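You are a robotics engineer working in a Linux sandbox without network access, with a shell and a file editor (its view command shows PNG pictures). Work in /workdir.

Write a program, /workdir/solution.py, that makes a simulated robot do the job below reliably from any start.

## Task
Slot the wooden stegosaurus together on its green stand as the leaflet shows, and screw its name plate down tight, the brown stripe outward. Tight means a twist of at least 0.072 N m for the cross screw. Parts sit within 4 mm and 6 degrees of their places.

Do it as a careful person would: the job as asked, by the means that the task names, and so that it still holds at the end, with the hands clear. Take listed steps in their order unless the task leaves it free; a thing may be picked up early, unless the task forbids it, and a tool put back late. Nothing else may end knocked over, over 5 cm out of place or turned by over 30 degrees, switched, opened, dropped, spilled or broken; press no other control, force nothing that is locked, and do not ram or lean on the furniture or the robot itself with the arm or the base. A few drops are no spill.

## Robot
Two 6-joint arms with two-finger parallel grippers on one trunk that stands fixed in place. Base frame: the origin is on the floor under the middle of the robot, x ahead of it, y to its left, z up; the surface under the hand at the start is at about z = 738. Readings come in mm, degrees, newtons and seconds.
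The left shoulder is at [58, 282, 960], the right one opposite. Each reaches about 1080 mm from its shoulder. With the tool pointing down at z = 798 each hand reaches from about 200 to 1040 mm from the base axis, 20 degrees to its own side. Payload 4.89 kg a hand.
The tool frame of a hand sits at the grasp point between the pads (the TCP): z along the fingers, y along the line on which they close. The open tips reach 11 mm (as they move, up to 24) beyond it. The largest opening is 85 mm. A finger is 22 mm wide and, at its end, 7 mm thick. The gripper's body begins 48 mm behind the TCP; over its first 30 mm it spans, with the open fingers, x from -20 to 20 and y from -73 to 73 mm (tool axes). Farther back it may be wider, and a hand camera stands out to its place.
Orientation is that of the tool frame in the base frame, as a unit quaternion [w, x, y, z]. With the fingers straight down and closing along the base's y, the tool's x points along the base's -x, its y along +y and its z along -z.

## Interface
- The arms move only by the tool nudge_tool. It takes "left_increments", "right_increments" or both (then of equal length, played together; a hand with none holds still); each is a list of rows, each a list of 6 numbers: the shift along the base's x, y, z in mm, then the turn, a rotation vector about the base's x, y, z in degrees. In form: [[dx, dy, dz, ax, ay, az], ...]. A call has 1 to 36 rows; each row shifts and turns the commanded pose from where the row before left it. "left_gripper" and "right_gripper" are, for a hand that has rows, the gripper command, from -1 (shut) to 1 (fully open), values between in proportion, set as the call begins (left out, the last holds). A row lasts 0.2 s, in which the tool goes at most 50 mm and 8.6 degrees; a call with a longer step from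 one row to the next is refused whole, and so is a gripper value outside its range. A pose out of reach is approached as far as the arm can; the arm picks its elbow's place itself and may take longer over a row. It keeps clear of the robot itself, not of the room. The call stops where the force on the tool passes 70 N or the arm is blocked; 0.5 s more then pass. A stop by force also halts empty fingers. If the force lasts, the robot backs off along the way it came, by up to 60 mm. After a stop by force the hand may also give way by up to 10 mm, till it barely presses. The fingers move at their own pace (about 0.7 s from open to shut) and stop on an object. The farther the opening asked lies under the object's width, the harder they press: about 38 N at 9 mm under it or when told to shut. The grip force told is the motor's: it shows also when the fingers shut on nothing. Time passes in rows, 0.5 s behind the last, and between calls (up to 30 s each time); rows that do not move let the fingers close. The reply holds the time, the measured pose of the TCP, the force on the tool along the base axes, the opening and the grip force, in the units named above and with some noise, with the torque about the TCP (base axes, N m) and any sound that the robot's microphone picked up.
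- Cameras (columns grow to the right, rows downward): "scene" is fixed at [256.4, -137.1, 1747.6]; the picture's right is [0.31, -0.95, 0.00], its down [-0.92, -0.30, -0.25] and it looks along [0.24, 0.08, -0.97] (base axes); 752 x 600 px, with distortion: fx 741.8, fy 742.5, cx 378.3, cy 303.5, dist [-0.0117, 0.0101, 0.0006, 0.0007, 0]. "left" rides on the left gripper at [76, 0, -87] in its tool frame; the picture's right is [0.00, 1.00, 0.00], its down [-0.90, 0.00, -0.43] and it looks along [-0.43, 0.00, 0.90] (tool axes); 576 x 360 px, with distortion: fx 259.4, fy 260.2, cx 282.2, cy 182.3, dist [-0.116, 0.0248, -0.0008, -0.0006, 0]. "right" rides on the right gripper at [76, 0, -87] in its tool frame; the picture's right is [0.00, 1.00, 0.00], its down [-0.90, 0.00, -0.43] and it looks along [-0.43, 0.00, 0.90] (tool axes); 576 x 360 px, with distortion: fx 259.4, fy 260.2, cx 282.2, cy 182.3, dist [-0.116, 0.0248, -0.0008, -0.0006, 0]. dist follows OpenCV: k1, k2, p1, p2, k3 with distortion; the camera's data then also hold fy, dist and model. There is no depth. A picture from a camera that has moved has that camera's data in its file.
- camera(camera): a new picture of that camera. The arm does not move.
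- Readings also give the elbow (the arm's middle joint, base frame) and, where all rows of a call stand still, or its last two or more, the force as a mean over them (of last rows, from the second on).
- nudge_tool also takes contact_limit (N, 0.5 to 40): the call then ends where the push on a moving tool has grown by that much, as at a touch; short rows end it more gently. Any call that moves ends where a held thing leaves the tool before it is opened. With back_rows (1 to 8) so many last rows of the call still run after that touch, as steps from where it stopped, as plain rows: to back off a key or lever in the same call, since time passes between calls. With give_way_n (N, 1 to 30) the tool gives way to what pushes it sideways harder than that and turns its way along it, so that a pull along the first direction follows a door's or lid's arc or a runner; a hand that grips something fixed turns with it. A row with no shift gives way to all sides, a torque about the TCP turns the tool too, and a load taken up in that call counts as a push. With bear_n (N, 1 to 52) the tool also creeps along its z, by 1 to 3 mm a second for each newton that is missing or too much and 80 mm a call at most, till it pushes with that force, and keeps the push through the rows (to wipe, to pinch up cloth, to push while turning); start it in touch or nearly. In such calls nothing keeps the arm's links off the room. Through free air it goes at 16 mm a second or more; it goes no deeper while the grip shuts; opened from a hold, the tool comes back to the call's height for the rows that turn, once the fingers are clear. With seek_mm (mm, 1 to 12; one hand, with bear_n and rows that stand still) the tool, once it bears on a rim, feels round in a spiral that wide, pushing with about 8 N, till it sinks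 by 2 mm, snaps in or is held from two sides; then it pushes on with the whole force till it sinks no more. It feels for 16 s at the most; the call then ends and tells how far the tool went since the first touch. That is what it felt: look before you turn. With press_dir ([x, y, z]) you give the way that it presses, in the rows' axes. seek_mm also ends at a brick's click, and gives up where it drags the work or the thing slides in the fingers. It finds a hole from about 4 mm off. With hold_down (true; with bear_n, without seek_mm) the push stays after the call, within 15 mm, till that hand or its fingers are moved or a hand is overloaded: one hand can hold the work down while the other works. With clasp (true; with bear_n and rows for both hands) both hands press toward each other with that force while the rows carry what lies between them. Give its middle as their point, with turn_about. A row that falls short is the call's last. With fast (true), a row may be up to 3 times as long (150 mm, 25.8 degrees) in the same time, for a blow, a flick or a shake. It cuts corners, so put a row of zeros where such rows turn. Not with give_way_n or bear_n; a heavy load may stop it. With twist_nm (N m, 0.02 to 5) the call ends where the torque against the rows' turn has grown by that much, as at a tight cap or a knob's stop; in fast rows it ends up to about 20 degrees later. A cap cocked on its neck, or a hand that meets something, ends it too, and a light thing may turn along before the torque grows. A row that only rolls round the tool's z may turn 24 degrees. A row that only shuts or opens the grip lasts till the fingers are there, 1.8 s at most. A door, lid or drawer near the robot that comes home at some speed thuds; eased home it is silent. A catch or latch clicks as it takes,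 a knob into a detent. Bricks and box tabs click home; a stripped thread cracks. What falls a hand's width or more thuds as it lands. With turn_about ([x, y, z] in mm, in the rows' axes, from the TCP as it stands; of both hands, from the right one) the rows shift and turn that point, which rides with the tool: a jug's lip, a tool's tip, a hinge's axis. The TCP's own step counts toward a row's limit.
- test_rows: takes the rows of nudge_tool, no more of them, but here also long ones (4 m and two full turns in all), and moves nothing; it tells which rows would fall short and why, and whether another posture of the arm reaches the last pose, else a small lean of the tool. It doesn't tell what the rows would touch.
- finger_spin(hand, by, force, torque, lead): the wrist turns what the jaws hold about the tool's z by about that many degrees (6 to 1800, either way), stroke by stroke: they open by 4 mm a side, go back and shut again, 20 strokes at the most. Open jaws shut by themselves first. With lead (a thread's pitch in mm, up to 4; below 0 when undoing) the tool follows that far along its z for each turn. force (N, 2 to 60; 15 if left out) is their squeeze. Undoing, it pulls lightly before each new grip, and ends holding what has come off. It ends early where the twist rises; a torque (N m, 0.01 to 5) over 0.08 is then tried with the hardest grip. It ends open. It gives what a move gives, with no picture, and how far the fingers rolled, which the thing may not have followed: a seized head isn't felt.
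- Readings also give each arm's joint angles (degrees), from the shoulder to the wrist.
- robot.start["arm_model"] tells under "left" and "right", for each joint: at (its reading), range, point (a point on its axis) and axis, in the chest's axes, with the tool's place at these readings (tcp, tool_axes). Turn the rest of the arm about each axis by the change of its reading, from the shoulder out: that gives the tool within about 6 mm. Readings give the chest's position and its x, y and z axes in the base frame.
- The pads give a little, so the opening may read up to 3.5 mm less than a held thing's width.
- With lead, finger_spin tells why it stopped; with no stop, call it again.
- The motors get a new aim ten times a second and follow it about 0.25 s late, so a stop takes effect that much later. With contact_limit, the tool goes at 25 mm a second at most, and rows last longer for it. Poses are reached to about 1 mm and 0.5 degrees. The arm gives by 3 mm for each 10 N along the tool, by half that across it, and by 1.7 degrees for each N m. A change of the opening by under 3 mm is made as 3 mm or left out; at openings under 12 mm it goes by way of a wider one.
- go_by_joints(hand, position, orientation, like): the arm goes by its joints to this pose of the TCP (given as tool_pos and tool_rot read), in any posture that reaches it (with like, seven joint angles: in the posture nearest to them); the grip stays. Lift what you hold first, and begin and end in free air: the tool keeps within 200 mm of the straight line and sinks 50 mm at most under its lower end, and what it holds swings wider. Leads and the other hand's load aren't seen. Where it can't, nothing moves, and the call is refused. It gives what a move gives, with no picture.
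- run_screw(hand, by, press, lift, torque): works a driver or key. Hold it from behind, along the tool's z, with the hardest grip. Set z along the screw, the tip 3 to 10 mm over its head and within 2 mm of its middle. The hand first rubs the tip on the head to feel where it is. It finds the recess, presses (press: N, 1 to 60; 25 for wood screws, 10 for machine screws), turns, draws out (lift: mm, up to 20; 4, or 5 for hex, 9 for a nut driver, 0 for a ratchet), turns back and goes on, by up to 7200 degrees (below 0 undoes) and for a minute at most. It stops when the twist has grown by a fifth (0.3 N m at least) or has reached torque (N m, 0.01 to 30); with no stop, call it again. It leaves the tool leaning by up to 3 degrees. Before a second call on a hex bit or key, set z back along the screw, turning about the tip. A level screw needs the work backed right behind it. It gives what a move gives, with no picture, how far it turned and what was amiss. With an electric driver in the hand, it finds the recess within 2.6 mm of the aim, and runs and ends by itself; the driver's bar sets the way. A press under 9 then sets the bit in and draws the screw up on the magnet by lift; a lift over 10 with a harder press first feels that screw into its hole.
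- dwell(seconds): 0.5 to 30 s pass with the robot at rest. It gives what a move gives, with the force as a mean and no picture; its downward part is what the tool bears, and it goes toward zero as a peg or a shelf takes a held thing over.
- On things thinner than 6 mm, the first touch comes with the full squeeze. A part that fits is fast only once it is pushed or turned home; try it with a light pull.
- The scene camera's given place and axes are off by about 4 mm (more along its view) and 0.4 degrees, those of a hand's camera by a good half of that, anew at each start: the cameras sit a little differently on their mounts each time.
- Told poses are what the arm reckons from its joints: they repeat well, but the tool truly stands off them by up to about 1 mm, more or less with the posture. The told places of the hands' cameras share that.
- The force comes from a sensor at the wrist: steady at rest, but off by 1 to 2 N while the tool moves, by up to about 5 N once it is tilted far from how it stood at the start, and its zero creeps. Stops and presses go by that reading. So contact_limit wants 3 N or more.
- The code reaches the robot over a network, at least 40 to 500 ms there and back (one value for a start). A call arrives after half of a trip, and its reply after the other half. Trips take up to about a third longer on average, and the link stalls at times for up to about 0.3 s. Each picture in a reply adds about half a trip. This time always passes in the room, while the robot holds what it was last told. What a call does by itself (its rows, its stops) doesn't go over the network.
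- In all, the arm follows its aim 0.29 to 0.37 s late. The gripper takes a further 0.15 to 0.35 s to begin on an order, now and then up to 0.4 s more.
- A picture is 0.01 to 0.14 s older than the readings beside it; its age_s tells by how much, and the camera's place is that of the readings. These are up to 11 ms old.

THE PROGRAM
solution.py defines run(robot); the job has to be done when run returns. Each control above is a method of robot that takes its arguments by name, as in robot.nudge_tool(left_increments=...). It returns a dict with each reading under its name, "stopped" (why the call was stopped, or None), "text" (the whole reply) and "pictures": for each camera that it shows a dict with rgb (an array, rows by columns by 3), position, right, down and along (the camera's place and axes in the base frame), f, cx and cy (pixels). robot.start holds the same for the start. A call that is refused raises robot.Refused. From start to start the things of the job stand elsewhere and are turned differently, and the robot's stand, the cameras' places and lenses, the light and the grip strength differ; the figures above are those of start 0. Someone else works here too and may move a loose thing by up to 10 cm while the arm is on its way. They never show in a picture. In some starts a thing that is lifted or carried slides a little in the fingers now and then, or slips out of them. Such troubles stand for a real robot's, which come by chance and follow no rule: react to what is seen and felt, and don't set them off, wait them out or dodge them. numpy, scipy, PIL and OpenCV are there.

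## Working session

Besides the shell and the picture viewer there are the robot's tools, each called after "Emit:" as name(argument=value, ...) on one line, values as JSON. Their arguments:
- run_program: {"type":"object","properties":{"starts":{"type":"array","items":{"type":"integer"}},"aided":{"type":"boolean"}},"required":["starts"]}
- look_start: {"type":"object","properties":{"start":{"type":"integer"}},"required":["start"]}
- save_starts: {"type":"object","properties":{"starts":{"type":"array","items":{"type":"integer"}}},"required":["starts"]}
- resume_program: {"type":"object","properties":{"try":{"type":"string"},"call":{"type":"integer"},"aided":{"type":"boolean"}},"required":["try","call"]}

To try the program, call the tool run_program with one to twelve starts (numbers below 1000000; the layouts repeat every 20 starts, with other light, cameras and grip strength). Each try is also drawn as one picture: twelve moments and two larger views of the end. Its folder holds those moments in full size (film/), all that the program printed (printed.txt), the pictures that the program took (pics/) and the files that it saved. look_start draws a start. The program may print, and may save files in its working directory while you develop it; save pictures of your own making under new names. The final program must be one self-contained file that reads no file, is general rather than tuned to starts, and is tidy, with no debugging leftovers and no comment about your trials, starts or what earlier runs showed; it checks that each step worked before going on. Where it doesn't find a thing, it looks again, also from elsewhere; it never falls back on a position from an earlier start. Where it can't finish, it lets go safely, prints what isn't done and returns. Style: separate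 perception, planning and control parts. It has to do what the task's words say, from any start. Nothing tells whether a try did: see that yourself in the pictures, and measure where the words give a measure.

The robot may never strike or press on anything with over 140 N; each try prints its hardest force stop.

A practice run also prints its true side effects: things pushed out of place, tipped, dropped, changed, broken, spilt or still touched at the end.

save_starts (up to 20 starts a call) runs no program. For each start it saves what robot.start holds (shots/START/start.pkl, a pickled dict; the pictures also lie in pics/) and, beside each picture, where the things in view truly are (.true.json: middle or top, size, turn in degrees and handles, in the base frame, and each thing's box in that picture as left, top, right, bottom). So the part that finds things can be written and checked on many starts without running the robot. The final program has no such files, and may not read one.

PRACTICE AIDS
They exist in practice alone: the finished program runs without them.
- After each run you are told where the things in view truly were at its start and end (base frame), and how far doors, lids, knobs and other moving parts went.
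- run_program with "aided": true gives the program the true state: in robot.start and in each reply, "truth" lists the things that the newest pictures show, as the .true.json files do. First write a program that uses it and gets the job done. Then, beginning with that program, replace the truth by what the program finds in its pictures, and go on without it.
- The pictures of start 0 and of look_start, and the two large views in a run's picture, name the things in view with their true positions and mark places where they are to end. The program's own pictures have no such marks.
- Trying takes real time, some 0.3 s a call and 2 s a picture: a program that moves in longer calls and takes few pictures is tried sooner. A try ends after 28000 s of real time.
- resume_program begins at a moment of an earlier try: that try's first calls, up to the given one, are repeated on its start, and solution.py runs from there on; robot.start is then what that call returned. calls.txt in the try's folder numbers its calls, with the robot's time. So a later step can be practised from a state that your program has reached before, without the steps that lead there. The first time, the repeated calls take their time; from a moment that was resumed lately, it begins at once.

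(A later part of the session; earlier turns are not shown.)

```bash
cd /workdir/w && cat src/00_head.py src/10_geom.py src/20_shapes.py
```

```text
"""Builds the wooden stegosaurus on its stand and screws its name plate down.

Parts of this file, in order: geometry, shapes, perception, planning, control, the job.
Lengths are in mm, angles in degrees and poses are 4 x 4 matrices in the base frame.
"""
import contextlib
import dataclasses
import functools
import itertools

import cv2
import numpy as np
from scipy.spatial.distance import cdist
from scipy.spatial.transform import Rotation


# ======================================================================================
# Geometry
# ======================================================================================

UP = np.array([0.0, 0.0, 1.0])


def shift(x=0.0, y=0.0, z=0.0):
    pose = np.eye(4)
    pose[:3, 3] = x, y, z
    return pose


def turn(x=0.0, y=0.0, z=0.0):
    """The turn by a rotation vector."""
    pose = np.eye(4)
    pose[:3, :3] = cv2.Rodrigues(np.radians(np.array([x, y, z], float)))[0]
    return pose


def about(point, motion):
    """A motion carried out about a point instead of about the origin."""
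    return shift(*point) @ motion @ shift(*np.negative(point))


def inverse(pose):
    result = np.eye(4)
    result[:3, :3] = pose[:3, :3].T
    result[:3, 3] = -pose[:3, :3].T @ pose[:3, 3]
    return result


def apply(pose, points):
    return np.asarray(points, float) @ pose[:3, :3].T + pose[:3, 3]


def norm(vectors):
    return np.linalg.norm(vectors, axis=-1)


def unit(vectors):
    vectors = np.asarray(vectors, float)
    return vectors / np.maximum(norm(vectors), 1e-9)[..., None]


def frame(origin, z, y):
    """The pose at origin with this z axis and a y axis as near to y as may be."""
    pose = shift(*origin)
    z = unit(z)
    x = unit(np.cross(y, z))
    pose[:3, :3] = np.c_[x, np.cross(z, x), z]
    return pose


def heading(degrees):
    return np.array([np.cos(np.radians(degrees)), np.sin(np.radians(degrees)), 0.0])


def bearing(vector):
    return float(np.degrees(np.arctan2(vector[1], vector[0])))


def angle_between(a, b):
    return float(np.degrees(np.arccos(np.clip(unit(a) @ unit(b), -1, 1))))


def rotation_between(start, end):
    """The rotation vector, in base axes, that turns one pose into the other."""
    return Rotation.from_matrix(end[:3, :3] @ start[:3, :3].T).as_rotvec(degrees=True)


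def gap(a, b):
    """The distance and the angle between two poses."""
    return float(norm(a[:3, 3] - b[:3, 3])), float(norm(rotation_between(a, b)))


def is_near(a, b, distance, angle):
    return bool(np.all(np.less(gap(a, b), (distance, angle))))


def blend(start, end, share):
    pose = turn(*rotation_between(start, end) * share) @ start
    pose[:3, 3] = start[:3, 3] + share * (end[:3, 3] - start[:3, 3])
    return pose


def raised(pose, height):
    return shift(z=height) @ pose


def pointing_down(position, yaw=0.0, pitch=0.0):
    """A tool pose; yaw is the way its camera faces, and pitch leans the fingers that way."""
    return shift(*position) @ turn(z=yaw) @ turn(y=180 - pitch)


# ======================================================================================
# Shapes: what the kit's parts, their holders and the hands look like
# ======================================================================================

# In a white-balanced picture: least and most hue, least and most saturation, least brightness.
COLOURS = {
    "green": (86, 114, 0.25, 1.0, 30),
    "teal": (148, 186, 0.25, 1.0, 20),
    "blue": (200, 237, 0.25, 1.0, 20),
    "purple": (248, 302, 0.25, 1.0, 20),
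    "red": (-7, 14, 0.50, 1.0, 30),
    "orange": (20, 32, 0.67, 1.0, 40),
    "yellow": (38, 56, 0.62, 1.0, 40),
    "ply": (30.5, 52, 0.30, 0.56, 40),
    "beech": (23.5, 31.5, 0.36, 0.60, 35),
    "cap": (15.5, 24.5, 0.48, 1.0, 50),
    "cream": (13, 55, 0.07, 0.24, 85),
    "white": (-40, 340, -1.0, 0.10, 175),
}
USUAL_TABLE = 738.0
BOARD = 5.0
NOTCH_WIDTH, NOTCH_DEPTH = 5.5, 12.0
ACROSS = frame([0, 0, 0], [1, 0, 0], UP)
ALONG = frame([0, 0, 0], [0, -1, 0], UP)


def rectangle(length, width, x=0.0, y=0.0, radius=0.0):
    corners = []
    for quarter, (sx, sy) in enumerate(((1, 1), (-1, 1), (-1, -1), (1, -1))):
        middle = np.array([x + sx * (length / 2 - radius), y + sy * (width / 2 - radius)])
        for angle in np.linspace(0, 90, 5 if radius else 1):
            corners.append(middle + radius * heading(90 * quarter + angle)[:2])
    return np.array(corners)


def circle(diameter, x=0.0, y=0.0, sides=16):
    return np.array([heading(360 * i / sides)[:2] * diameter / 2 + (x, y) for i in range(sides)])


def mirrored(half):
    return np.array(list(half) + [(-x, y) for x, y in half[::-1] if x], float)


def counterclockwise(outline):
    outline = np.asarray(outline, float)
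    return outline if cv2.contourArea(outline.astype(np.float32), True) > 0 else outline[::-1]


class Block:
    """A box, or what an outline with holes cuts out of it along its z axis."""

    CELL = 0.25

    def __init__(self, pose, low, high, outlines=None):
        self.pose, self.low, self.high = pose, np.array(low, float), np.array(high, float)
        self.middle, self.radius = apply(pose, (self.low + self.high) / 2), norm(self.high - self.low) / 2
        self.mask = None
        if outlines is not None:
            columns, rows = np.ceil((self.high - self.low)[:2] / self.CELL).astype(int) + 1
            mask = np.zeros((rows, columns), np.uint8)
            cv2.fillPoly(mask, [np.int32(np.round((o - self.low[:2]) / self.CELL)) for o in outlines], 1)
            self.mask = cv2.erode(mask, np.ones((3, 3), np.uint8), borderValue=0) > 0

    def moved(self, pose):
        return Block(pose @ self.pose, self.low, self.high)

    def covers(self, local):
        cells = np.round((local[..., :2] - self.low[:2]) / self.CELL).astype(int)
        cells = np.clip(cells, 0, np.array(self.mask.shape[::-1]) - 1)
        return self.mask[cells[..., 1], cells[..., 0]]

    def hides(self, points, eye, margin=-0.2):
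        """Which of the points it hides from the eye, when it is larger by the margin."""
        back = inverse(self.pose)
        starts = apply(back, points)
        rays = apply(back, eye) - starts
        rays[np.abs(rays) < 1e-9] = 1e-9
        a, b = (self.low - margin - starts) / rays, (self.high + margin - starts) / rays
        enter, leave = np.maximum(np.minimum(a, b).max(1), 0), np.minimum(np.maximum(a, b).min(1), 1)
        hit = enter < leave
        if self.mask is not None and hit.any():
            shares = enter[hit, None] + (leave - enter)[hit, None] * np.linspace(0.05, 1, 16)
            hit[hit] = self.covers(starts[hit, None] + shares[..., None] * rays[hit, None]).any(1)
        return hit

    def distance(self, points):
        local = apply(inverse(self.pose), points)
        beyond = np.maximum(self.low - local, local - self.high)
        return norm(np.maximum(beyond, 0)) + np.minimum(beyond.max(1), 0)

    def skin(self, spacing):
        """Points all over its surface."""
        ticks = [np.linspace(a, b, int(np.ceil((b - a) / spacing)) + 1) for a, b in zip(self.low, self.high)]
        points = np.stack(np.meshgrid(*ticks), -1).reshape(-1, 3)
        points = points[((points == self.low) | (points == self.high)).any(1)]
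        return apply(self.pose, points if self.mask is None else points[self.covers(points)])


class Shape:
    """A rigid thing: blocks that fill it, and samples along its edges to match with pictures."""

    def __init__(self, colour=None, spacing=2.5):
        self.colour, self.spacing = colour, spacing
        self.blocks, self._samples = [], []

    def edge(self, pose, start, end, left, right, sharp=True, tinted=True):
        """An edge between two faces with these normals; one that isn't sharp shows only in outline."""
        start, end = np.asarray(start, float), np.asarray(end, float)
        count = max(1, round(float(norm(end - start)) / self.spacing))
        axes = np.array([unit(end - start), left, right]) @ pose[:3, :3].T
        for i in range(count):
            point = apply(pose, start + (end - start) * (i + 0.5) / count)
            self._samples.append(np.r_[point, axes.ravel(), sharp, tinted])

    def prism(self, outline, bottom, top, pose=np.eye(4), holes=()):
        loops = [counterclockwise(outline)] + [counterclockwise(hole)[::-1] for hole in holes]
        self.blocks.append(Block(pose, [*loops[0].min(0), bottom], [*loops[0].max(0), top], loops))
        for loop in loops:
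            ahead = np.roll(loop, -1, 0)
            normals = unit(np.c_[(ahead - loop)[:, ::-1] * (1, -1), np.zeros(len(loop))])
            for a, b, normal, before in zip(loop, ahead, normals, np.roll(normals, 1, 0)):
                self.edge(pose, [*a, top], [*b, top], UP, normal)
                self.edge(pose, [*a, bottom], [*b, bottom], -UP, normal)
                if np.cross(before, normal)[2] > 0:
                    self.edge(pose, [*a, bottom], [*a, top], before, normal, before @ normal < 0.7)
        return self

    def turned(self, section, profile, tinted=lambda z: True):
        """A smooth body round the z axis: its section, scaled by each (z, scale) of the profile."""
        rings = np.array([np.c_[section * scale, np.full(len(section), z)] for z, scale in profile])
        ahead = np.roll(rings, -1, 1)
        sides = unit(np.cross(ahead[:-1] - rings[:-1], rings[1:] - rings[:-1]))
        faces = np.concatenate([np.broadcast_to(-UP, sides[:1].shape), sides, np.broadcast_to(UP, sides[:1].shape)])
        for i, j in np.ndindex(rings.shape[:2]):
            z = profile[i][0]
            sharp = faces[i, j] @ faces[i + 1, j] < 0.5 or tinted(z - 0.1) != tinted(z + 0.1)
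            self.edge(np.eye(4), rings[i, j], ahead[i, j], faces[i, j], faces[i + 1, j], sharp, tinted(z))
            if i < len(sides):
                self.edge(np.eye(4), rings[i, j], rings[i + 1, j], sides[i, j - 1], sides[i, j], False, tinted(z + 0.1))
        for (bottom, a), (top, b) in zip(profile, profile[1:]):
            if top > bottom + 0.5:
                inner = section * min(a, b)
                self.blocks.append(Block(np.eye(4), [*inner.min(0), bottom], [*inner.max(0), top], [inner]))
        return self

    def mark(self, outline, z, pose=np.eye(4)):
        """An outline that is drawn on a face, or the rim of a blind hole in it."""
        for a, b in zip(outline, np.roll(outline, -1, 0)):
            self.edge(pose, [*a, z], [*b, z], UP, UP)
        return self

    def done(self):
        samples = np.array(self._samples)
        self.points, self.tangents, self.left, self.right = np.split(samples[:, :12], 4, axis=1)
        self.sharp, self.tinted = samples[:, 12] > 0, samples[:, 13] > 0
        self.box = Block(np.eye(4), self.points.min(0), self.points.max(0))
        self.middle = (self.box.low + self.box.high) / 2
        self.radius = float(norm(self.points - self.middle).max())
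        self.faces = np.vstack([block.skin(max(2.0, self.radius / 12)) for block in self.blocks])
        cloud = np.vstack([self.points, self.faces])
        self.cloud = cloud[np.unique(np.round(cloud / 4), axis=0, return_index=True)[1]]
        return self


class Body:
    """A shape at a pose, and the body that it sits in, if any. Of a lost one, that is where it was last."""

    def __init__(self, name, shape, pose):
        self.name, self.shape, self.pose, self.base, self.lost = name, shape, pose, None, False

    @property
    def root(self):
        return self.base.root if self.base else self

    @property
    def middle(self):
        return apply(self.pose, self.shape.middle)

    @property
    def cloud(self):
        return apply(self.pose, self.shape.cloud)


def notch(mouth, depth):
    """One side of a notch, from its mouth to its end."""
    half = NOTCH_WIDTH / 2
    return [(half + 1.2, mouth), (half, mouth + np.sign(depth) * 2.5), (half, mouth + depth)]


def flat_part(colour, half_outline):
    return Shape(colour).prism(mirrored(half_outline), -BOARD / 2, BOARD / 2, ACROSS).done()


def leg_shape(height):
    return flat_part("ply", [(0, height - 28), (8, height - 32), (13, 30), (13, 0), (27, 0), (27, 16), (24, 30),
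                             (27, height - 24), (22, height - 7), (12, height), *notch(height, -NOTCH_DEPTH)])


def rib_shape(colour, half, arch, height):
    waist = arch + 23
    return flat_part(colour, [(3, height), (15, waist + 0.4 * (height - waist)), (9, waist), (0.58 * half, arch + 17),
                              (half - 3, arch + 3), (half, 0.55 * arch), (half, 0), (half - 9, 0),
                              (half - 12, 0.7 * arch), (7, arch), *notch(arch, NOTCH_DEPTH)])


BACK_LINE = {-121: 22.5, -110: 26, -90: 42, -64: 59, -32: 72.7, 0: 79, 32: 79.6, 64: 72.5, 96: 59.5, 128: 45.4, 162: 31}
BELLY_LINE = {-135: 0, -110: 2.5, -90: 8, -64: 15.6, -32: 27.5, 0: 33.5, 32: 34.5, 64: 32.4, 96: 25, 128: 17, 162: 22}
NECK_X, NECK_TOP, SOCKET_X, SOCKET_DEPTH = -128.0, 41.0, 11.5, 10.0


def backbone_shape():
    def notched(line, places, depth):
        outline = []
        for x, z in line.items():
            if x not in places:
                outline.append((x, z))
                continue
            for side in (-1, 1):
                rim = np.interp(x + side * 3.5, list(line), list(line.values()))
                wall = notch(rim, z + depth - rim)[::-side]
                outline += [(x + side * offset, height) for offset, height in wall]
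        return outline

    neck = [(NECK_X - 7, NECK_TOP - 1), (NECK_X - 6, NECK_TOP), (NECK_X + 6, NECK_TOP), (NECK_X + 7, NECK_TOP - 1)]
    back = notched(BACK_LINE, (-32, 0, 32, 96, 128), -NOTCH_DEPTH)
    belly = notched(BELLY_LINE, (-64, 64), NOTCH_DEPTH)
    return Shape("ply", 3.0).prism(neck + back + belly[::-1], -BOARD / 2, BOARD / 2, ALONG).done()


def head_shape():
    side = [(23, 2), (21, 0), (-21, 0), (-23, 3), (-23, 10), (-21, 12.5), (-4, 20), (8, 23), (20, 22), (23, 19)]
    shape = Shape("teal", 2.0).prism(side, -11, 11, ALONG)
    return shape.mark(circle(9, 6, 14), 11, ALONG).mark(circle(9, -6, 14), 11, turn(z=180) @ ALONG).done()


STAND_LENGTH, STAND_WIDTH, STAND_HEIGHT = 200.0, 122.0, 16.0
SLOT_X, SLOT_Y, SLOT_DEPTH = 64.0, 19.0, 12.0
HOLE_X, HOLE_Y, PLATE_HEIGHT, STRIPE_Y = 38.0, -43.0, 4.0, 7.5


def stand_shape():
    holes = [rectangle(5.5, 55, side * SLOT_X, SLOT_Y) for side in (-1, 1)]
    holes += [circle(5.5, side * HOLE_X, HOLE_Y) for side in (-1, 1)]
    return Shape("green", 4.0).prism(rectangle(STAND_LENGTH, STAND_WIDTH, radius=13), -STAND_HEIGHT, 0, holes=holes).done()


def plate_shape():
    shape = Shape("cream").prism(rectangle(96, 22), 0, PLATE_HEIGHT, holes=[circle(6, x) for x in (-HOLE_X, HOLE_X)])
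    return shape.mark(rectangle(92, 4, 0, -STRIPE_Y), PLATE_HEIGHT).done()


SCREW_LENGTH, SHANK_LENGTH, SCREW_HEAD, THREAD_DEPTH, THREAD_PITCH = 16.0, 12.0, 9.0, 5.0, 0.8
DRIVER_LENGTH = 96.0


def screw_shape():
    profile = [(0, 3.6), (0.7, 4.8), (SHANK_LENGTH, 4.8), (SHANK_LENGTH, SCREW_HEAD), (15.4, SCREW_HEAD), (SCREW_LENGTH, 8)]
    return Shape(None, 1.0).turned(circle(1), profile).done()


def with_blade(shape):
    return shape.turned(circle(1, sides=12), [(0, 1), (4, 5), (43, 5)], lambda z: False).done()


def driver_shape():
    section = circle(2, sides=24)
    section = section / (np.abs(section) ** 2.55).sum(1, keepdims=True) ** (1 / 2.55) * (0.487, 0.513)
    handle = [(43.2, 22.6), (46.2, 27.1), (56, 25.2), (62, 29.7), (70, 32.1), (80, 33.2), (87.5, 33.4), (92.3, 29), (95, 17),
              (DRIVER_LENGTH, 8)]
    return with_blade(Shape("cap", 2.0).turned(section, handle, lambda z: z < 56 or z > 87.5))


RACK_PITCH, RACK_FLOOR, REST_FLOOR, PLATE_X, PLATE_SHELF = 46.0, 4.0, 12.0, -96.6, 20.0
DRIVER_X, DRIVER_FLOOR, DRIVER_RIM = 111.0, 3.0, 35.2
SPARE_HOLES = (8.3, 48.3)
RACKS = {"long rack": ("yellow rib", "red rib", "blue rib", "tall legs"), "short rack": ("orange rib", "tail spikes", "short legs")}
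RACKED = {part: rack for rack, parts in RACKS.items() for part in parts}
HOLDERS = {**RACKED, "backbone": "backbone rest", "name plate": "fittings stand", "screwdriver": "fittings stand"}


def rack_shape(slots):
    return Shape("beech", 5.0).prism(rectangle(RACK_PITCH * slots - 16, 74, radius=5), 0, 14).done()


def rest_shape():
    shape = Shape("beech", 5.0).prism(rectangle(170, 50), 0, 6)
    return shape.prism(rectangle(12, 22, -SLOT_X), 6, 44).prism(rectangle(12, 22, SLOT_X), 6, 61).done()


def fittings_shape():
    shape = Shape("beech", 4.0).prism(rectangle(89, 46, -91.5), 0, 4).prism(rectangle(130, 46, 18.3, radius=4), 0, 12)
    for x, y in itertools.product((-121.6, -71.6), (-15.7, 15.7)):
        shape.prism(rectangle(8, 8, x, y), 4, 21)
    for x in SPARE_HOLES:
        shape.mark(circle(5, x), 12)
    return shape.prism(rectangle(50, 50, DRIVER_X, radius=4), 0, DRIVER_RIM).mark(circle(7, DRIVER_X), DRIVER_RIM).done()


def leaflet_shape():
    return Shape("white", 12.0).prism(rectangle(420, 327, 0, 163.5), -2, 0, turn(x=54)).done()


SHAPES = {
    "stand": stand_shape(),
    "name plate": plate_shape(),
    "screw": screw_shape(),
    "screwdriver": driver_shape(),
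    "short legs": leg_shape(84.0),
    "tall legs": leg_shape(100.8),
    "backbone": backbone_shape(),
    "red rib": rib_shape("red", 26, 30, 78),
    "orange rib": rib_shape("orange", 29, 40, 98),
    "yellow rib": rib_shape("yellow", 29, 35, 89),
    "blue rib": rib_shape("blue", 22, 18, 64),
    "tail spikes": flat_part("purple", [(0, 24), (6, 24.5), (22.5, 48), (27, 46), (15, 17), (14, 0), *notch(0, NOTCH_DEPTH)]),
    "head": head_shape(),
    **{name: rack_shape(len(parts)) for name, parts in RACKS.items()},
    "backbone rest": rest_shape(),
    "fittings stand": fittings_shape(),
    "leaflet": leaflet_shape(),
}


def shape_of(name):
    return SHAPES[name.rstrip(" 0123456789")]


FULL_OPENING, FINGER_WIDTH = 85.0, 22.0


def finger_reach(opening):
    """How far the finger tips stand beyond the TCP: they swing forward as they close."""
    return float(np.sqrt(57.5 ** 2 - (opening / 2 - 5.6) ** 2) - 33.0)


def bar(start, end, width, depth):
    """A block from one point to another, that wide along x and that deep across."""
    start, end = np.asarray(start, float), np.asarray(end, float)
    pose = frame(start, end - start, np.cross(end - start, [1, 1e-3, 0]))
    return Block(pose, [-width / 2, -depth / 2, -depth / 2], [width / 2, depth / 2, norm(end - start) + depth / 2])


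@functools.cache
def hand_blocks(opening):
    """The gripper in its tool frame: the two pads first, the camera last."""
    tip, inner = finger_reach(opening), opening / 2
    knuckle, heel = (0, inner + 7.6, tip - 44.5), (0, inner + 25.6, tip - 51)
    crank = (0, np.interp(opening, [0, 22, 50, 85], [54, 60, 64, 64]), np.interp(opening, [0, 85], [-62, -87]))
    finger = [Block(np.eye(4), [-11, inner, tip - 37.5], [11, inner + 7, tip]),
              Block(np.eye(4), [-8, inner + 7, tip - 42], [8, inner + 13, tip - 6]),
              bar(knuckle, heel, 28, 13), bar(knuckle, (0, 13.2, -77.5), 39, 13), bar(heel, crank, 28, 14)]
    blocks = [block.moved(side) for block in finger for side in (np.eye(4), turn(z=180))]
    return blocks + [Block(np.eye(4), [-19, -38, -102], [19, 38, -48]),
                     Block(np.eye(4), [-10, -crank[1], -92], [10, crank[1], crank[2]]),
                     Block(np.eye(4), [-39, -39, -300], [39, 39, -100]),
                     Block(np.eye(4), [-59, -20, -122], [-25, 20, -78]),
                     Block(np.eye(4), [39, -15, -126], [99, 15, -82])]


@functools.cache
def hand_skin(opening):
    """Points all over the gripper but for its pads."""
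    return np.vstack([block.skin(14) for block in hand_blocks(opening)[2:]])
```

```bash
cd /workdir/w && cat src/30_vision.py
```

```text
# ======================================================================================
# Perception: pictures, and fitting shapes to them
# ======================================================================================

def camera_pose(data):
    return frame(data["position"], data["along"], data["down"])


def ramp(values, zero, one):
    return np.clip((values - zero) / (one - zero), 0, 1)


def sample(image, pixels):
    """The image's values at an array (rows, columns, 2) of pixel positions."""
    pixels = np.ascontiguousarray(pixels, np.float32)
    parts = [cv2.remap(image, pixels[i:i + 30000], None, cv2.INTER_LINEAR, borderMode=cv2.BORDER_REPLICATE)
             for i in range(0, len(pixels), 30000)]
    return np.concatenate(parts)


class Camera:
    """A lens at a pose, and the robot's own blocks that stand in its view, each with a margin."""

    def __init__(self, data, pose, screens=()):
        self.pose, self.screens = pose, list(screens)
        self.focal = np.array([data["f"], data.get("fy", data["f"])], float)
        self.centre = np.array([data["cx"], data["cy"]], float)
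        self.lens = np.array(data.get("dist", np.zeros(5)), float)
        self.size = np.array(np.shape(data["rgb"])[1::-1])

    @property
    def eye(self):
        return self.pose[:3, 3]

    def project(self, points):
        local = (points - self.eye) @ self.pose[:3, :3]
        depth = np.maximum(local[..., 2], 1.0)
        x, y = np.clip(local[..., 0] / depth, -4, 4), np.clip(local[..., 1] / depth, -4, 4)
        k1, k2, p1, p2, k3 = self.lens
        r = x * x + y * y
        gain = 1 + r * (k1 + r * (k2 + r * k3))
        bent = [x * gain + 2 * p1 * x * y + p2 * (r + 2 * x * x), y * gain + p1 * (r + 2 * y * y) + 2 * p2 * x * y]
        return np.stack(bent, -1) * self.focal + self.centre

    def on_level(self, pixels, z):
        """Where the rays through these pixels meet the level z."""
        matrix = np.array([[self.focal[0], 0, self.centre[0]], [0, self.focal[1], self.centre[1]], [0, 0, 1]])
        flat = cv2.undistortPoints(np.asarray(pixels, float).reshape(-1, 1, 2), matrix, self.lens)[:, 0]
        rays = np.c_[flat, np.ones(len(flat))] @ self.pose[:3, :3].T
        return self.eye + rays * ((z - self.eye[2]) / np.minimum(rays[:, 2:], -1e-3))

    def shows(self, points, bodies=()):
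        """Which points are in the frame and hidden neither by the robot nor by these bodies."""
        pixels = self.project(points)
        seen = np.all((pixels > 3) & (pixels < self.size - 4), axis=1)
        for block, margin in self.screens:
            seen[seen] = ~block.hides(points[seen], self.eye, margin)
        rays = unit(points - self.eye)
        for body in bodies:
            near = seen & (norm(np.cross(rays, body.middle - self.eye)) < body.shape.radius)
            if near.any():
                back = inverse(body.pose)
                local, eye = apply(back, points[near]), apply(back, self.eye)
                seen[near] = ~np.any([block.hides(local, eye) for block in body.shape.blocks], axis=0)
        return seen


class Picture(Camera):
    """What a camera saw, white-balanced."""

    def __init__(self, data, correction=np.eye(4), screens=()):
        self.told = camera_pose(data)
        super().__init__(data, self.told @ correction, screens)
        self.rgb = self._balanced(np.asarray(data["rgb"], np.float32))
        self._tints = {}

    @staticmethod
    def _balanced(rgb):
        pixels = rgb[::4, ::4].reshape(-1, 3)
        top = pixels.max(1)
        grey = pixels[(top > 50) & (top < 240) & (top - pixels.min(1) < 0.25 * top)]
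        if len(grey) < 100:
            return rgb
        cast = np.median(grey / grey.mean(1, keepdims=True), axis=0)
        return rgb * np.float32(130 / np.median(grey) / cast)

    def blank(self, mask, points):
        """Clears the part of a mask that a convex thing with these points covers."""
        rays = points - self.eye
        pixels = self.project(points[rays @ self.pose[:3, 2] > 0.4 * norm(rays)])
        if len(pixels):
            cv2.fillConvexPoly(mask, cv2.convexHull(np.int32(np.round(pixels))), 0)

    def open_view(self):
        """1 for each pixel that the robot doesn't cover."""
        mask = np.ones(self.size[::-1], np.float32)
        for block, _ in self.screens:
            self.blank(mask, block.skin(15))
        return cv2.erode(mask, np.ones((9, 9), np.uint8), borderValue=0)

    def tint(self, colour):
        """For each pixel, from 0 to 1, how well it has this colour."""
        if colour not in self._tints:
            hue, saturation, value = cv2.split(cv2.cvtColor(cv2.GaussianBlur(self.rgb, (0, 0), 0.7), cv2.COLOR_RGB2HSV))
            first, last, low, high, dim = COLOURS[colour]
            hue = (hue + 30) % 360 - 30
            match = ramp(hue, first - 1.5, first + 1.5) * ramp(hue, last + 1.5, last - 1.5) * ramp(value, 0.8 * dim, 1.2 * dim)
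            match *= ramp(saturation, low - 0.05, low + 0.05) * ramp(saturation, high + 0.1, high)
            self._tints = dict(list(self._tints.items())[-2:] + [(colour, match)])
        return self._tints[colour]


class Trace:
    """A body's edges as a picture should show them, and what that picture has across each of them."""

    STEP = 0.5

    def __init__(self, body, picture, others, reach):
        shape, rotation = body.shape, body.pose[:3, :3]
        self.body, self.picture = body, picture
        sight = unit(apply(inverse(body.pose), picture.eye) - shape.points)
        left, right = (sight * shape.left).sum(1), (sight * shape.right).sum(1)
        outline = (left > 0) != (right > 0)
        keep = outline | (shape.sharp & (np.minimum(left, right) > 0.15))
        keep &= np.abs((sight * shape.tangents).sum(1)) < 0.985
        keep[keep] = picture.shows(apply(body.pose, shape.points[keep]), {body, *others})
        self.points = apply(body.pose, shape.points[keep])
        if not len(self.points):
            return
        self.outline = outline[keep]
        self.pixels = picture.project(self.points)
        along = unit(picture.project(self.points + 0.1 * shape.tangents[keep] @ rotation.T) - self.pixels)
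        outward = picture.project(self.points + 0.1 * (shape.left + shape.right)[keep] @ rotation.T) - self.pixels
        self.normals = along[:, ::-1] * (1, -1)
        self.normals[(self.normals * outward).sum(1) < 0] *= -1
        self.offsets = np.arange(-np.ceil(reach), np.ceil(reach) + 0.1, self.STEP)
        self._read(along, self.outline & shape.tinted[keep])

    def _read(self, along, tinted):
        across, along = self.normals[:, None], along[:, None]
        line = self.pixels[:, None] + self.offsets[:, None] * across
        inner, outer = ([sample(self.picture.rgb, line + side * across + k * along) for k in (-1.2, 0, 1.2)]
                        for side in (-0.75, 0.75))
        level = (sum(inner) + sum(outer)).mean(2) / 6 + 40
        self.contrast = norm(sum(outer) - sum(inner)) / 3 / level
        sideways = norm(inner[2] + outer[2] - inner[0] - outer[0]) / 3.2 / level
        clean = np.maximum(self.contrast - sideways, 0)
        self.merit = clean / (clean + 0.08)
        if self.body.shape.colour:
            tint = self.picture.tint(self.body.shape.colour)
            inside, outside = sample(tint, line - 1.5 * across), sample(tint, line + 1.5 * across)
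            self.merit *= np.where(tinted[:, None], 0.5 + 0.8 * inside - 0.35 * outside, 0.8)

    def pull(self):
        """For each sample, the pixels that it moves along its normal for a mm along each base axis."""
        moved = self.picture.project(self.points[:, None] + 0.1 * np.eye(3)) - self.pixels[:, None]
        return 10 * (moved * self.normals[:, None]).sum(2)

    def nearest(self, spread):
        """For each sample, the offset of the best edge near it and that edge's merit."""
        c, rows = self.contrast, np.arange(len(self.points))
        peaks = (c[:, 1:-1] >= c[:, :-2]) & (c[:, 1:-1] > c[:, 2:])
        merit = self.merit[:, 1:-1] * peaks
        best = np.argmax(merit * np.exp(-0.5 * (self.offsets[1:-1] / spread) ** 2), axis=1)
        before, at, after = c[rows, best], c[rows, best + 1], c[rows, best + 2]
        between = np.clip(0.5 * (after - before) / np.maximum(2 * at - before - after, 1e-6), -0.5, 0.5)
        return self.offsets[best + 1] + self.STEP * between, merit[rows, best]


def traces_of(bodies, pictures, others, reach):
    traces = [Trace(body, picture, others, reach) for body in bodies for picture in pictures]
    return [trace for trace in traces if len(trace.points)]


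class Freedom:
    """Bodies or cameras that a fit may move as one, by about so much along and about each axis.

    The axes are given in the frame of the first mover; with separately, in each mover's own.
    """

    def __init__(self, movers, spread, axes=np.eye(4), separately=False):
        self.movers, self.axes, self.separately = list(movers), axes, separately
        self.free = np.flatnonzero(spread)
        self.spread = np.array(spread, float)[self.free]

    def _frame(self, mover):
        return (mover if self.separately else self.movers[0]).pose @ self.axes

    def slope(self, trace, pull):
        for mover, sign in ((trace.body, 1), (trace.picture, -1)):
            if mover in self.movers:
                pose = self._frame(mover)
                moment = np.radians(np.cross(trace.points - pose[:3, 3], pull))
                return sign * np.c_[pull @ pose[:3, :3], moment @ pose[:3, :3]][:, self.free] * self.spread
        return np.zeros((len(pull), len(self.free)))

    def move(self, amounts):
        twist = np.zeros(6)
        twist[self.free] = amounts * self.spread
        step = shift(*twist[:3]) @ turn(*twist[3:])
        for mover, pose in [(mover, self._frame(mover)) for mover in self.movers]:
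            mover.pose = pose @ step @ inverse(pose) @ mover.pose
            mover.pose = frame(mover.pose[:3, 3], mover.pose[:3, 2], mover.pose[:3, 1])


class Fit:
    """Moves bodies and cameras, within their freedoms, till the bodies' edges lie on those in the pictures."""

    def __init__(self, bodies, pictures, freedoms, others=()):
        self.bodies, self.pictures, self.freedoms = bodies, pictures, freedoms
        self.others = {*bodies, *others}
        self.moved = np.zeros(sum(len(freedom.free) for freedom in freedoms))

    def _linearised(self, reach):
        traces = traces_of(self.bodies, self.pictures, self.others, reach)
        pulls = [trace.pull() for trace in traces]
        rows = [np.hstack([f.slope(trace, pull) for f in self.freedoms]) for trace, pull in zip(traces, pulls)]
        return traces, np.vstack(rows) if rows else None

    def _move(self, step):
        self.moved += step
        for freedom in self.freedoms:
            freedom.move(step[:len(freedom.free)])
            step = step[len(freedom.free):]

    def search(self, tries=500):
        """Tries moves all over the freedoms' range, then ever nearer to the best ones."""
        traces, slope = self._linearised(1)
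        if not traces:
            return self
        reach = float(np.clip(2.5 * np.percentile(norm(slope), 90), 4, 36))
        traces, slope = self._linearised(reach)
        random = np.random.default_rng(0)
        chosen = random.permutation(len(slope))[:500]
        merit, slope = np.vstack([trace.merit for trace in traces])[chosen].astype(np.float32), slope[chosen]
        merit[:, [0, -1]] = 0
        best, width = np.zeros((1, len(self.moved))), 1.0
        for _ in range(9):
            blur = max(0.8, 0.12 * width * reach)
            smooth = cv2.GaussianBlur(merit, (2 * int(3 * blur) + 1, 1), blur)
            moves = best[random.integers(len(best), size=tries)] + width * random.normal(size=(tries, best.shape[1]))
            moves = np.vstack([best, moves])
            columns = np.clip(np.rint(moves @ slope.T / Trace.STEP).astype(int) + merit.shape[1] // 2, 0, merit.shape[1] - 1)
            scores = smooth[np.arange(len(slope)), columns].mean(1) - 0.002 * ((moves + self.moved) ** 2).sum(1)
            best, width = moves[np.argsort(-scores)[:20]], width * 0.6
        self._move(best[0])
        return self

    def refine(self, spreads=(1.5, 1.0, 0.8)):
        """Least squares on the nearest edges, which are looked for within these spreads (pixels) in turn."""
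        for spread in spreads:
            traces, slope = self._linearised(2.5 * spread + 1)
            if not traces:
                break
            offsets, merit = map(np.concatenate, zip(*[trace.nearest(spread) for trace in traces]))
            step = np.zeros_like(self.moved)
            for _ in range(5):
                weights = merit ** 2 / (1 + ((offsets - slope @ step) / (0.5 * spread)) ** 2) ** 2
                normal = (slope.T * weights) @ slope + np.eye(len(step))
                step = np.linalg.solve(normal, (slope.T * weights) @ offsets - self.moved)
            self._move(step)
        return self


def agreement(body, pictures, others=()):
    """From 0 to about 0.8: how well the pictures bear out the edges that they should show of the body."""
    found = [trace.nearest(1.0) for trace in traces_of([body], pictures, others, 3)]
    if not found:
        return 0.0
    offsets, merit = map(np.concatenate, zip(*found))
    return float((merit * np.exp(-0.5 * (offsets / 0.7) ** 2)).sum() / (len(merit) + 8))
```

```bash
cd /workdir/w && cat src/35_search.py
```

```text
# ======================================================================================
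# Perception: finding things
# ======================================================================================

# Evidence from which a thing is taken to be where it was fitted, no other place is tried, and no wider fit.
LIKELY, SURE, CLEAR = 0.24, 0.38, 0.6


class Chart:
    """A square of the table's plan, onto whose levels the pictures are laid."""

    CELL, COARSE = 3.0, 6

    def __init__(self, pictures, middle, span):
        self.pictures, self.count = pictures, int(2 * span / self.CELL / self.COARSE) * self.COARSE
        self.corner = np.asarray(middle, float)[:2] - span
        self._layers, self._levels = {}, {}

    def _layer(self, z):
        """For each picture, the pixel that shows each cell of the level, and that pixel's weight."""
        if z not in self._layers:
            ticks = (np.arange(0, self.count, self.COARSE) + (self.COARSE - 1) / 2) * self.CELL
            x, y = np.meshgrid(ticks + self.corner[0], ticks + self.corner[1])
            self._layers[z] = [np.float32(p.project(np.dstack([x, y, np.full_like(x, z)]))) for p in self.pictures]
        maps = [cv2.resize(coarse, (self.count, self.count)) for coarse in self._layers[z]]
        return [(pixels, sample(picture.open_view, pixels)) for picture, pixels in zip(self.pictures, maps)]

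    def level(self, colour, z):
        """For each cell of the level, the share of the pictures that have the colour there."""
        z = 4 * round(z / 4)
        if (colour, z) not in self._levels:
            self._levels = {key: level for key, level in self._levels.items() if key[0] == colour}
            layer = self._layer(z)
            votes = sum(sample(p.tint(colour), pixels) * weight for p, (pixels, weight) in zip(self.pictures, layer))
            self._levels[colour, z] = votes / (sum(weight for _, weight in layer) + 0.7)
        return self._levels[colour, z]

    def fill(self, shape, pose):
        """The share of the shape at this pose that has its colour."""
        points = apply(pose, shape.faces[::max(1, len(shape.faces) // 40)])
        cells = np.clip(np.int32(np.round((points[:, :2] - self.corner) / self.CELL)), 0, self.count - 1)
        return np.mean([self.level(shape.colour, z)[row, column] for (column, row), z in zip(cells, points[:, 2])])

    def _match(self, colour, points, weights):
        total = np.zeros((self.count, self.count), np.float32)
        for (x, y, z), weight in zip(points, weights):
            dx, dy = (int(np.clip(round(v / self.CELL), 1 - self.count, self.count - 1)) for v in (x, y))
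            here = np.s_[max(-dy, 0):self.count - max(dy, 0), max(-dx, 0):self.count - max(dx, 0)]
            there = np.s_[max(dy, 0):self.count + min(dy, 0), max(dx, 0):self.count + min(dx, 0)]
            total[here] += np.float32(weight) * self.level(colour, z)[there]
        return total

    def guesses(self, shape, rest, count):
        """The poses, turned and shifted from the resting one, at which the shape best fills a patch of its colour."""
        random = np.random.default_rng(0)
        halo = shape.points + 7 * unit(shape.left + shape.right)
        halo = halo[cdist(halo, shape.cloud).min(1) > 6]
        inside = np.vstack([shape.faces, shape.points - unit(shape.left + shape.right)])
        if not shape.tinted.all():
            inside = shape.points[shape.tinted]
        lowest = apply(rest, shape.points)[:, 2].min()
        inside, halo = (random.permutation(p[p[:, 2] < lowest + 105])[:70] for p in (apply(rest, inside), apply(rest, halo)))
        weights = np.r_[np.full(len(inside), 1 / len(inside)), np.full(len(halo), -0.8 / len(halo))]
        peaks = []
        for yaw in np.arange(0, 360, 6 if shape.radius > 60 else 15):
            score = self._match(shape.colour, apply(turn(z=yaw), np.vstack([inside, halo])), weights)
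            for _ in range(count):
                _, best, _, cell = cv2.minMaxLoc(score)
                peaks.append((best, shift(*(self.corner + self.CELL * np.array(cell))) @ turn(z=yaw) @ rest))
                cv2.circle(score, cell, 6, -1, -1)
        chosen = []
        for score, pose in sorted(peaks, key=lambda peak: -peak[0])[:40 * count]:
            if len(chosen) < count and score > 0.05 and not any(is_near(pose, other, 16, 28) for other in chosen):
                chosen.append(pose)
        return chosen


def best_pictures(body, pictures, others, count):
    """The pictures that show the most of the body, and largest."""
    cloud = body.cloud[::max(1, len(body.shape.cloud) // 60)]
    others = [other for other in others if other is not body]
    worth = np.array([picture.shows(cloud, others).mean() / norm(picture.eye - body.middle) for picture in pictures])
    return [pictures[i] for i in np.argsort(-worth)[:count] if worth[i] > 0]


def evidence(body, pictures, others):
    """From 0 to about 0.7: how well the pictures bear out the body's edges and its colour."""
    shape, score = body.shape, agreement(body, pictures, others)
    if not shape.colour or not score:
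        return score
    points = apply(body.pose, shape.faces if shape.tinted.all() else shape.points[shape.tinted])
    tints = [sample(p.tint(shape.colour), p.project(points)[None])[0, p.shows(points, {body, *others})] for p in pictures]
    return score * float(ramp(np.concatenate(tints + [[0]]).mean(), 0.08, 0.4))


def likeliest(name, guesses, pictures, others, spread=(3, 3, 0.5, 0, 0, 4)):
    """The body that is fitted from the guess that the pictures bear out best, and how well they do."""
    best, most = None, 0.0
    for pose in guesses:
        body = Body(name, shape_of(name), pose)
        views = best_pictures(body, pictures, others, 5)
        level = inverse(pose) @ shift(*body.middle)
        Fit([body], views, [Freedom([body], spread, level)], others).search().refine()
        score = evidence(body, views, others)
        if score > most and is_possible(body, others):
            best, most = body, score
    return best, most


def is_possible(body, others):
    """Whether the body has room of its own and, if it is the leaflet, faces the robot from beyond the rest."""
    if body.name == "leaflet":
        return body.pose[0, 1] > 0.5 and all(apply(inverse(body.pose), other.middle)[1] < 0 for other in others)
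    return not any(overlap(body, other) for other in others)


def overlap(body, other):
    """Whether most of the body lies inside the other one."""
    if norm(body.middle - other.middle) > other.shape.radius:
        return False
    points = apply(inverse(other.pose), body.cloud)
    return np.mean(np.min([block.distance(points) for block in other.shape.blocks], axis=0) < 1.5) > 0.8


def distinct(shape, poses):
    """The poses without those at which the shape fills much the same space as at an earlier one."""
    kept = []
    for pose in poses:
        cloud = apply(pose, shape.cloud[::7])
        if all(cdist(cloud, apply(other, shape.cloud)).min(1).max() > 7 for other in kept):
            kept.append(pose)
    return kept


def stripe_contrast(plate, pictures, others):
    """How much darker the plate is where its stripe should be than along its other long edge."""
    lines = [apply(plate.pose, [(x, y, PLATE_HEIGHT) for x in range(-44, 45, 4)]) for y in (-STRIPE_Y, STRIPE_Y)]
    ratios = [[0.0]]
    for picture in pictures:
        stripe, plain = (sample(picture.rgb, picture.project(line)[None])[0, :, 1] + 1 for line in lines)
        ratios.append(np.log(plain / stripe)[picture.shows(lines[0], others) & picture.shows(lines[1], others)])
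    return float(np.median(np.concatenate(ratios)))


def right_way_round(plate, pictures, others):
    """The plate's pose with its stripe where the pictures show it; with none in sight it lies face down."""
    contrast = stripe_contrast(plate, best_pictures(plate, pictures, others, 4), others)
    if abs(contrast) < 0.15:
        return plate.pose @ shift(z=PLATE_HEIGHT) @ turn(x=180)
    return plate.pose if contrast > 0 else plate.pose @ turn(z=180)


def green_patches(pictures, level):
    """The middles of the green patches that may be the stand, the likeliest first."""
    patches = []
    for picture in pictures:
        for outline in cv2.findContours(np.uint8(picture.tint("green") > 0.5), cv2.RETR_EXTERNAL, cv2.CHAIN_APPROX_NONE)[0]:
            plan = picture.on_level(outline[:, 0], level)
            share = cv2.contourArea(np.float32(plan[:, :2])) / (STAND_LENGTH * STAND_WIDTH)
            if len(outline) > 40 and 0.15 < share < 1.5 and 200 < plan[:, 0].mean() < 1100:
                patches.append((abs(share - 1), plan.mean(0)))
    return [middle for _, middle in sorted(patches, key=lambda patch: patch[0])]


def weighted_median(values, weights):
    order = np.argsort(values, axis=0)
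    running = np.cumsum(np.take_along_axis(weights, order, 0), axis=0)
    middle = np.take_along_axis(order, np.argmax(running >= running[-1] / 2, axis=0)[None], 0)
    return np.take_along_axis(values, middle, 0)[0]


def table_marks(pictures, points, bodies):
    """For a grid of points on the table: how rough, how unlike its surround, how coloured and how often seen each is."""
    layers, views = [], []
    for picture in pictures:
        rgb = cv2.GaussianBlur(picture.rgb, (0, 0), 0.6)
        grey = rgb.mean(2)
        window = 2 * int(np.clip(16 * picture.focal[0] / (picture.eye[2] - points[0, 0, 2]), 8, 40)) + 1
        ground = np.float32(cv2.medianBlur(np.uint8(np.clip(grey, 0, 255)), window))
        rough = np.sqrt(np.maximum(cv2.cornerMinEigenVal(np.log(grey + 20), window // 8 * 2 + 1), 0)) * window
        unlike = np.abs(grey - ground) / (ground + 1) * (ground > 35)
        coloured = np.ptp(cv2.GaussianBlur(rgb, (0, 0), 1), axis=2) / (rgb.max(2) + 15)
        view = picture.open_view.copy()
        for body in bodies:
            for block in body.shape.blocks:
                picture.blank(view, apply(body.pose, block.skin(8)))
        pixels = picture.project(points)
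        layers.append(sample(np.dstack([rough, unlike, coloured]), pixels))
        views.append(sample(cv2.erode(view, np.ones((7, 7), np.uint8)), pixels) > 0.99)
    weights = [np.float32(view / norm(points - picture.eye) ** 3) for view, picture in zip(views, pictures)]
    rows = [weighted_median(np.array(values), np.dstack([shares] * 3)) for values, shares in zip(zip(*layers), zip(*weights))]
    return [*cv2.split(np.array(rows)), np.float32(sum(views))]


def glints(pictures, middle, span, bodies, count, views=3):
    """The places of small, rough, colourless things on the bare table, the clearest first."""
    cell = 1.5
    ticks = np.arange(-span, span, cell)
    points = np.dstack([*np.meshgrid(ticks, ticks), np.zeros((len(ticks),) * 2)]) + middle
    rough, unlike, coloured, seen = table_marks(pictures, points, bodies)

    def around(plan, blur, radius=0, percentile=50):
        plan = cv2.GaussianBlur(plan, (0, 0), blur / cell)
        steps = {tuple(np.int32(np.round(heading(angle)[:2] * radius / cell))) for angle in range(0, 360, 20)}
        return np.percentile([np.roll(plan, step, (0, 1)) for step in steps], percentile, axis=0)

    score = np.maximum(np.minimum(around(rough, 2.5), 4.5) - around(rough * (seen > 0), 1.5, 17, 80), 0)
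    score *= np.minimum(around(unlike, 3), 0.3) / (1 + 3 * around(unlike * (seen > 0), 1, 14, 80))
    score *= ramp(np.maximum(around(coloured, 2), around(coloured * (seen > 0), 1, 14, 80)), 0.2, 0.1)
    score *= cv2.erode(seen, cv2.getStructuringElement(cv2.MORPH_ELLIPSE, (13, 13))) >= views
    places = []
    for _ in range(count):
        _, best, _, spot = cv2.minMaxLoc(score)
        places += [points[spot[1], spot[0]]] * (best > 0.15)
        glints.scores.append(best) #DEV
        cv2.circle(score, spot, 9, 0, -1)
    return places
glints.scores = [] #DEV


def lying_screw(place, yaw):
    """The pose of a screw that lies on the table with its middle at this place and its tip that way."""
    return shift(*place) @ turn(z=yaw) @ turn(y=-78) @ shift(z=-SCREW_LENGTH / 2)


def resting_poses(name, level, fallen):
    """The poses, but for place and yaw, in which a thing is set out on the table, or lies on a level after a fall."""
    if not fallen:
        heights = {"stand": STAND_HEIGHT, "backbone": REST_FLOOR, "screwdriver": DRIVER_FLOOR, "name plate": PLATE_SHELF}
        return [shift(z=level + heights.get(name, RACK_FLOOR * (name in RACKED)))]
    turns = {"backbone": [turn(x=90), turn(x=-90)], "head": [turn(x=angle) for angle in (0, 90, -90, 180)] + [turn(y=90)],
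             "screwdriver": [turn(y=80)], "name plate": [turn()]}.get(name, [turn(y=90)])
    return [shift(z=level - apply(pose, shape_of(name).points)[:, 2].min()) @ pose for pose in turns]


def hints(name, world):
    """Where a thing is likely to be, given its seat and the holders and the held things that are known."""
    def slots(rack):
        return RACK_PITCH * (np.arange(len(RACKS[rack])) - (len(RACKS[rack]) - 1) / 2)

    offsets = {}
    if name in RACKS:
        offsets = {part: [shift(x, 0, -RACK_FLOOR) for x in slots(name)] for part in RACKS[name]}
    elif name in RACKED:
        offsets = {rack: [shift(x, 0, RACK_FLOOR) for x in slots(rack)] for rack in RACKS}
    elif name == "backbone rest":
        offsets = {"backbone": [shift(z=-REST_FLOOR)]}
    elif name == "fittings stand":
        offsets = {"screwdriver": [turn(z=yaw) @ shift(-DRIVER_X, 0, -DRIVER_FLOOR) for yaw in range(0, 360, 8)]}
    elif name == "name plate":
        offsets = {"fittings stand": [shift(PLATE_X, 0, PLATE_SHELF) @ turn(z=yaw) for yaw in (0, 180)]}
    if name in SEATS and SEATS[name].is_ready(world):
        offsets[SEATS[name].base] = [raised(SEATS[name].pose, share * SEATS[name].depth) for share in (0, 0.8)]
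    return [world.bodies[other].pose @ offset for other in offsets if other in world.bodies for offset in offsets[other]]


def find(name, chart, world, fallen=False):
    """The body of that name, if the chart's pictures show it."""
    shape, others = shape_of(name), world.besides(*world.group(world.bodies[name]) if name in world.bodies else ())
    guesses = sorted(hints(name, world), key=lambda pose: -chart.fill(shape, pose))
    best, most = likeliest(name, distinct(shape, guesses[:16])[:6], chart.pictures, others)
    levels = [(world.table, False)] + [(world.table, True), (world.table + STAND_HEIGHT, True)] * fallen
    for level, lying in levels:
        for rest in resting_poses(name, level, lying):
            if most < SURE:
                spread = (3, 3, 4, 7, 7, 5) if lying else (3, 3, 0.5, 0, 0, 4)
                body, score = likeliest(name, distinct(shape, chart.guesses(shape, rest, 8))[:5], chart.pictures, others, spread)
                best, most = (body, score) if score > most else (best, most)
    note("find", name, most, best and best.pose) #DEV
    if most < LIKELY:
        return None
    if name == "name plate":
        best.pose = right_way_round(best, chart.pictures, others)
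    return best


def find_stand(picture, near, table):
    """The stand in a picture from a camera that isn't calibrated yet, over a table of uncertain height."""
    guesses = Chart([picture], near, 300).guesses(SHAPES["stand"], shift(z=table + STAND_HEIGHT), 4)
    stand, _ = likeliest("stand", guesses, [picture], [], (4, 4, 12, 0, 0, 3))
    if stand:
        stand, score = likeliest("stand", [stand.pose, stand.pose @ turn(z=180)], [picture], [], (3, 3, 6, 0, 0, 2))
        note("stand", score, stand.pose) #DEV
        if score > LIKELY:
            return stand
    return None


def calibrate(stand, pictures, height_spread):
    """Fits the stand and the mount of the camera that took the pictures; gives the mount's correction, or None."""
    mount = Freedom(pictures, (2, 2, 3, 0.3, 0.3, 0.3), separately=True)
    fit = Fit([stand], pictures, [Freedom([stand], (3, 3, height_spread, 0, 0, 2)), mount]).search().refine((4, 3, 2, 1.5, 1))
    turned = Body("stand", stand.shape, stand.pose @ turn(z=180))
    if agreement(turned, pictures) > agreement(stand, pictures):
        stand.pose = turned.pose
    fit.refine((1, 0.8, 0.8))
    note("calibrated", stand.pose, inverse(pictures[0].told) @ pictures[0].pose, np.array([agreement(stand, [p]) for p in pictures])) #DEV
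    if min(agreement(stand, [picture]) for picture in pictures) < LIKELY:
        return None
    return inverse(pictures[0].told) @ pictures[0].pose


def refit(body, pictures, world):
    """Fits a body anew near where it was, first along with what it sits in, and gives the evidence for it."""
    others, level = world.besides(), inverse(body.pose) @ shift(*body.middle)
    sway = 90 / body.shape.radius
    together = Freedom(dict.fromkeys([body, *world.group(body.root)]), (1.5, 1.5, 0.3, 0, 0, sway), level)
    Fit(list(dict.fromkeys([body, body.root])), pictures, [together], others).search().refine()
    Fit([body], pictures, [Freedom([body], (0.7, 0.7, 0.3, 0.5, 0.5, sway / 3), level)], others).refine()
    return evidence(body, pictures, others)


def find_screw(name, place, pictures, others):
    """The screw that lies at about this place, if close pictures show one."""
    guesses = [lying_screw(place, yaw) for yaw in range(0, 360, 30)]
    screw, score = likeliest(name, guesses, pictures, others, (2, 2, 0.3, 0, 0, 10))
    note("screw", place, score, screw and screw.pose) #DEV
    return screw if score > LIKELY else None


def fit_hold(hand, pictures, world):
    """Finds how far the load has slid and turned between the pads, and gives the freedom that it has left there."""
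    load, others, gripped = hand.load, world.besides(), hand.pose @ hand.gripped
    pads = inverse(hand.gripped) @ shift(z=finger_reach(hand.opening) - 6)
    cant, trials = 3 if load.name.startswith("screw") else 0, []
    for scale in (0.5, 1.5, 4) if load.shape.colour else (0.5,):
        load.pose = gripped
        slide = Freedom([load], scale * np.array([2, 0, 2, cant, 4, 0]), pads)
        Fit([load], pictures, [slide], others).search().search().refine()
        trials.append((evidence(load, pictures, others) - 0.015 * scale, load.pose))
        if trials[-1][0] > CLEAR:
            break
    load.pose = max(trials, key=lambda trial: trial[0])[1]
    if not is_near(load.pose, gripped, 2.5, 3):
        hand.gripped = inverse(hand.pose) @ load.pose
    return Freedom([load], (1, 0.3, 1, 0.5 + cant, 2, 0.5), pads)


def fit_root(root, own, watching, world):
    """Fits a body that stands on the table, as a hand's own pictures have it; gives the freedoms left."""
    pictures, group, others = own + watching, world.group(root), world.besides()
    height = resting_poses(root.name, world.table, False)[0][2, 3]
    world.move(root, frame([*root.pose[:2, 3], height], UP, root.pose[:3, 1]))
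    for scale in (1, 2.5):
        Fit([root], pictures, [Freedom(group, scale * np.array([2, 2, 0.3, 0, 0, 1]))], others).search().refine((1.5,))
        if evidence(root, pictures, others) > SURE:
            break
    freedoms = [Freedom(group, (1.5, 1.5, 1, 0.2, 0.2, 0.7))] + [Freedom([p], (1, 1, 1, 0.3, 0.3, 0.3)) for p in watching]
    Fit([root], pictures, freedoms, others).refine((2, 1.2))
    return freedoms


def fit_play(part, pictures, world):
    """Fits a part within the play that it has in its seat, be it home or not, and gives that freedom."""
    seat, group, others = SEATS[part.name], world.group(part), world.besides()
    play, home = Freedom(group, seat.play, shift(z=seat.joint)), seat.nearest(world, part)
    starts = [home, part.pose] + [raised(home, height) for height in np.arange(3, min(seat.depth, NOTCH_DEPTH) + 1, 3)]
    if part.name == "backbone":
        starts += [home @ about((side * SLOT_X, 0, seat.joint), turn(y=side * angle)) for angle in (1.5, 3, 5) for side in (1, -1)]
    trials = []
    for pose in starts:
        world.move(part, pose)
        Fit([part], pictures, [play], others).search().refine((1.2,))
        trials.append((evidence(part, pictures, others) - 0.025 * bool(trials), part.pose))
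        if trials[-1][0] > CLEAR:
            break
    world.move(part, max(trials, key=lambda trial: trial[0])[1])
    return play


def sight_in(hand, own, watching, root, loose, world):
    """Fits what the hand holds, the body that it is bound for and some loose parts on that, all in one."""
    freedoms = fit_root(root, own, watching, world)
    freedoms.append(fit_hold(hand, own + watching, world))
    freedoms += [fit_play(part, own + watching, world) for part in loose]
    Fit([hand.load, root, *loose], own + watching, freedoms, world.besides()).refine((1.2, 0.8, 0.7))
    note("  sighted", inverse(hand.pose @ hand.hold) @ hand.load.pose, np.array([evidence(b, [p], world.besides()) for b in (hand.load, root, *loose) for p in own + watching]), *[inverse(SEATS[b.name].nearest(world, b)) @ b.pose for b in loose]) #DEV
    hand.hold = inverse(hand.pose) @ hand.load.pose


def sight_offer(giver, own, taking, world):
    """Fits what a hand offers, as the picture of the hand that is to take it has it."""
    load = giver.load
    slide = fit_hold(giver, [own], world)
    stand_off = Freedom([load, own], (1, 1, 1, 0.3, 0.3, 0.3), inverse(giver.hold))
    Fit([load], [own, taking], [slide, stand_off], world.besides()).search().refine()
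    note("  offered", inverse(giver.pose @ giver.hold) @ load.pose, np.array([evidence(load, [p], world.besides()) for p in (own, taking)])) #DEV
```

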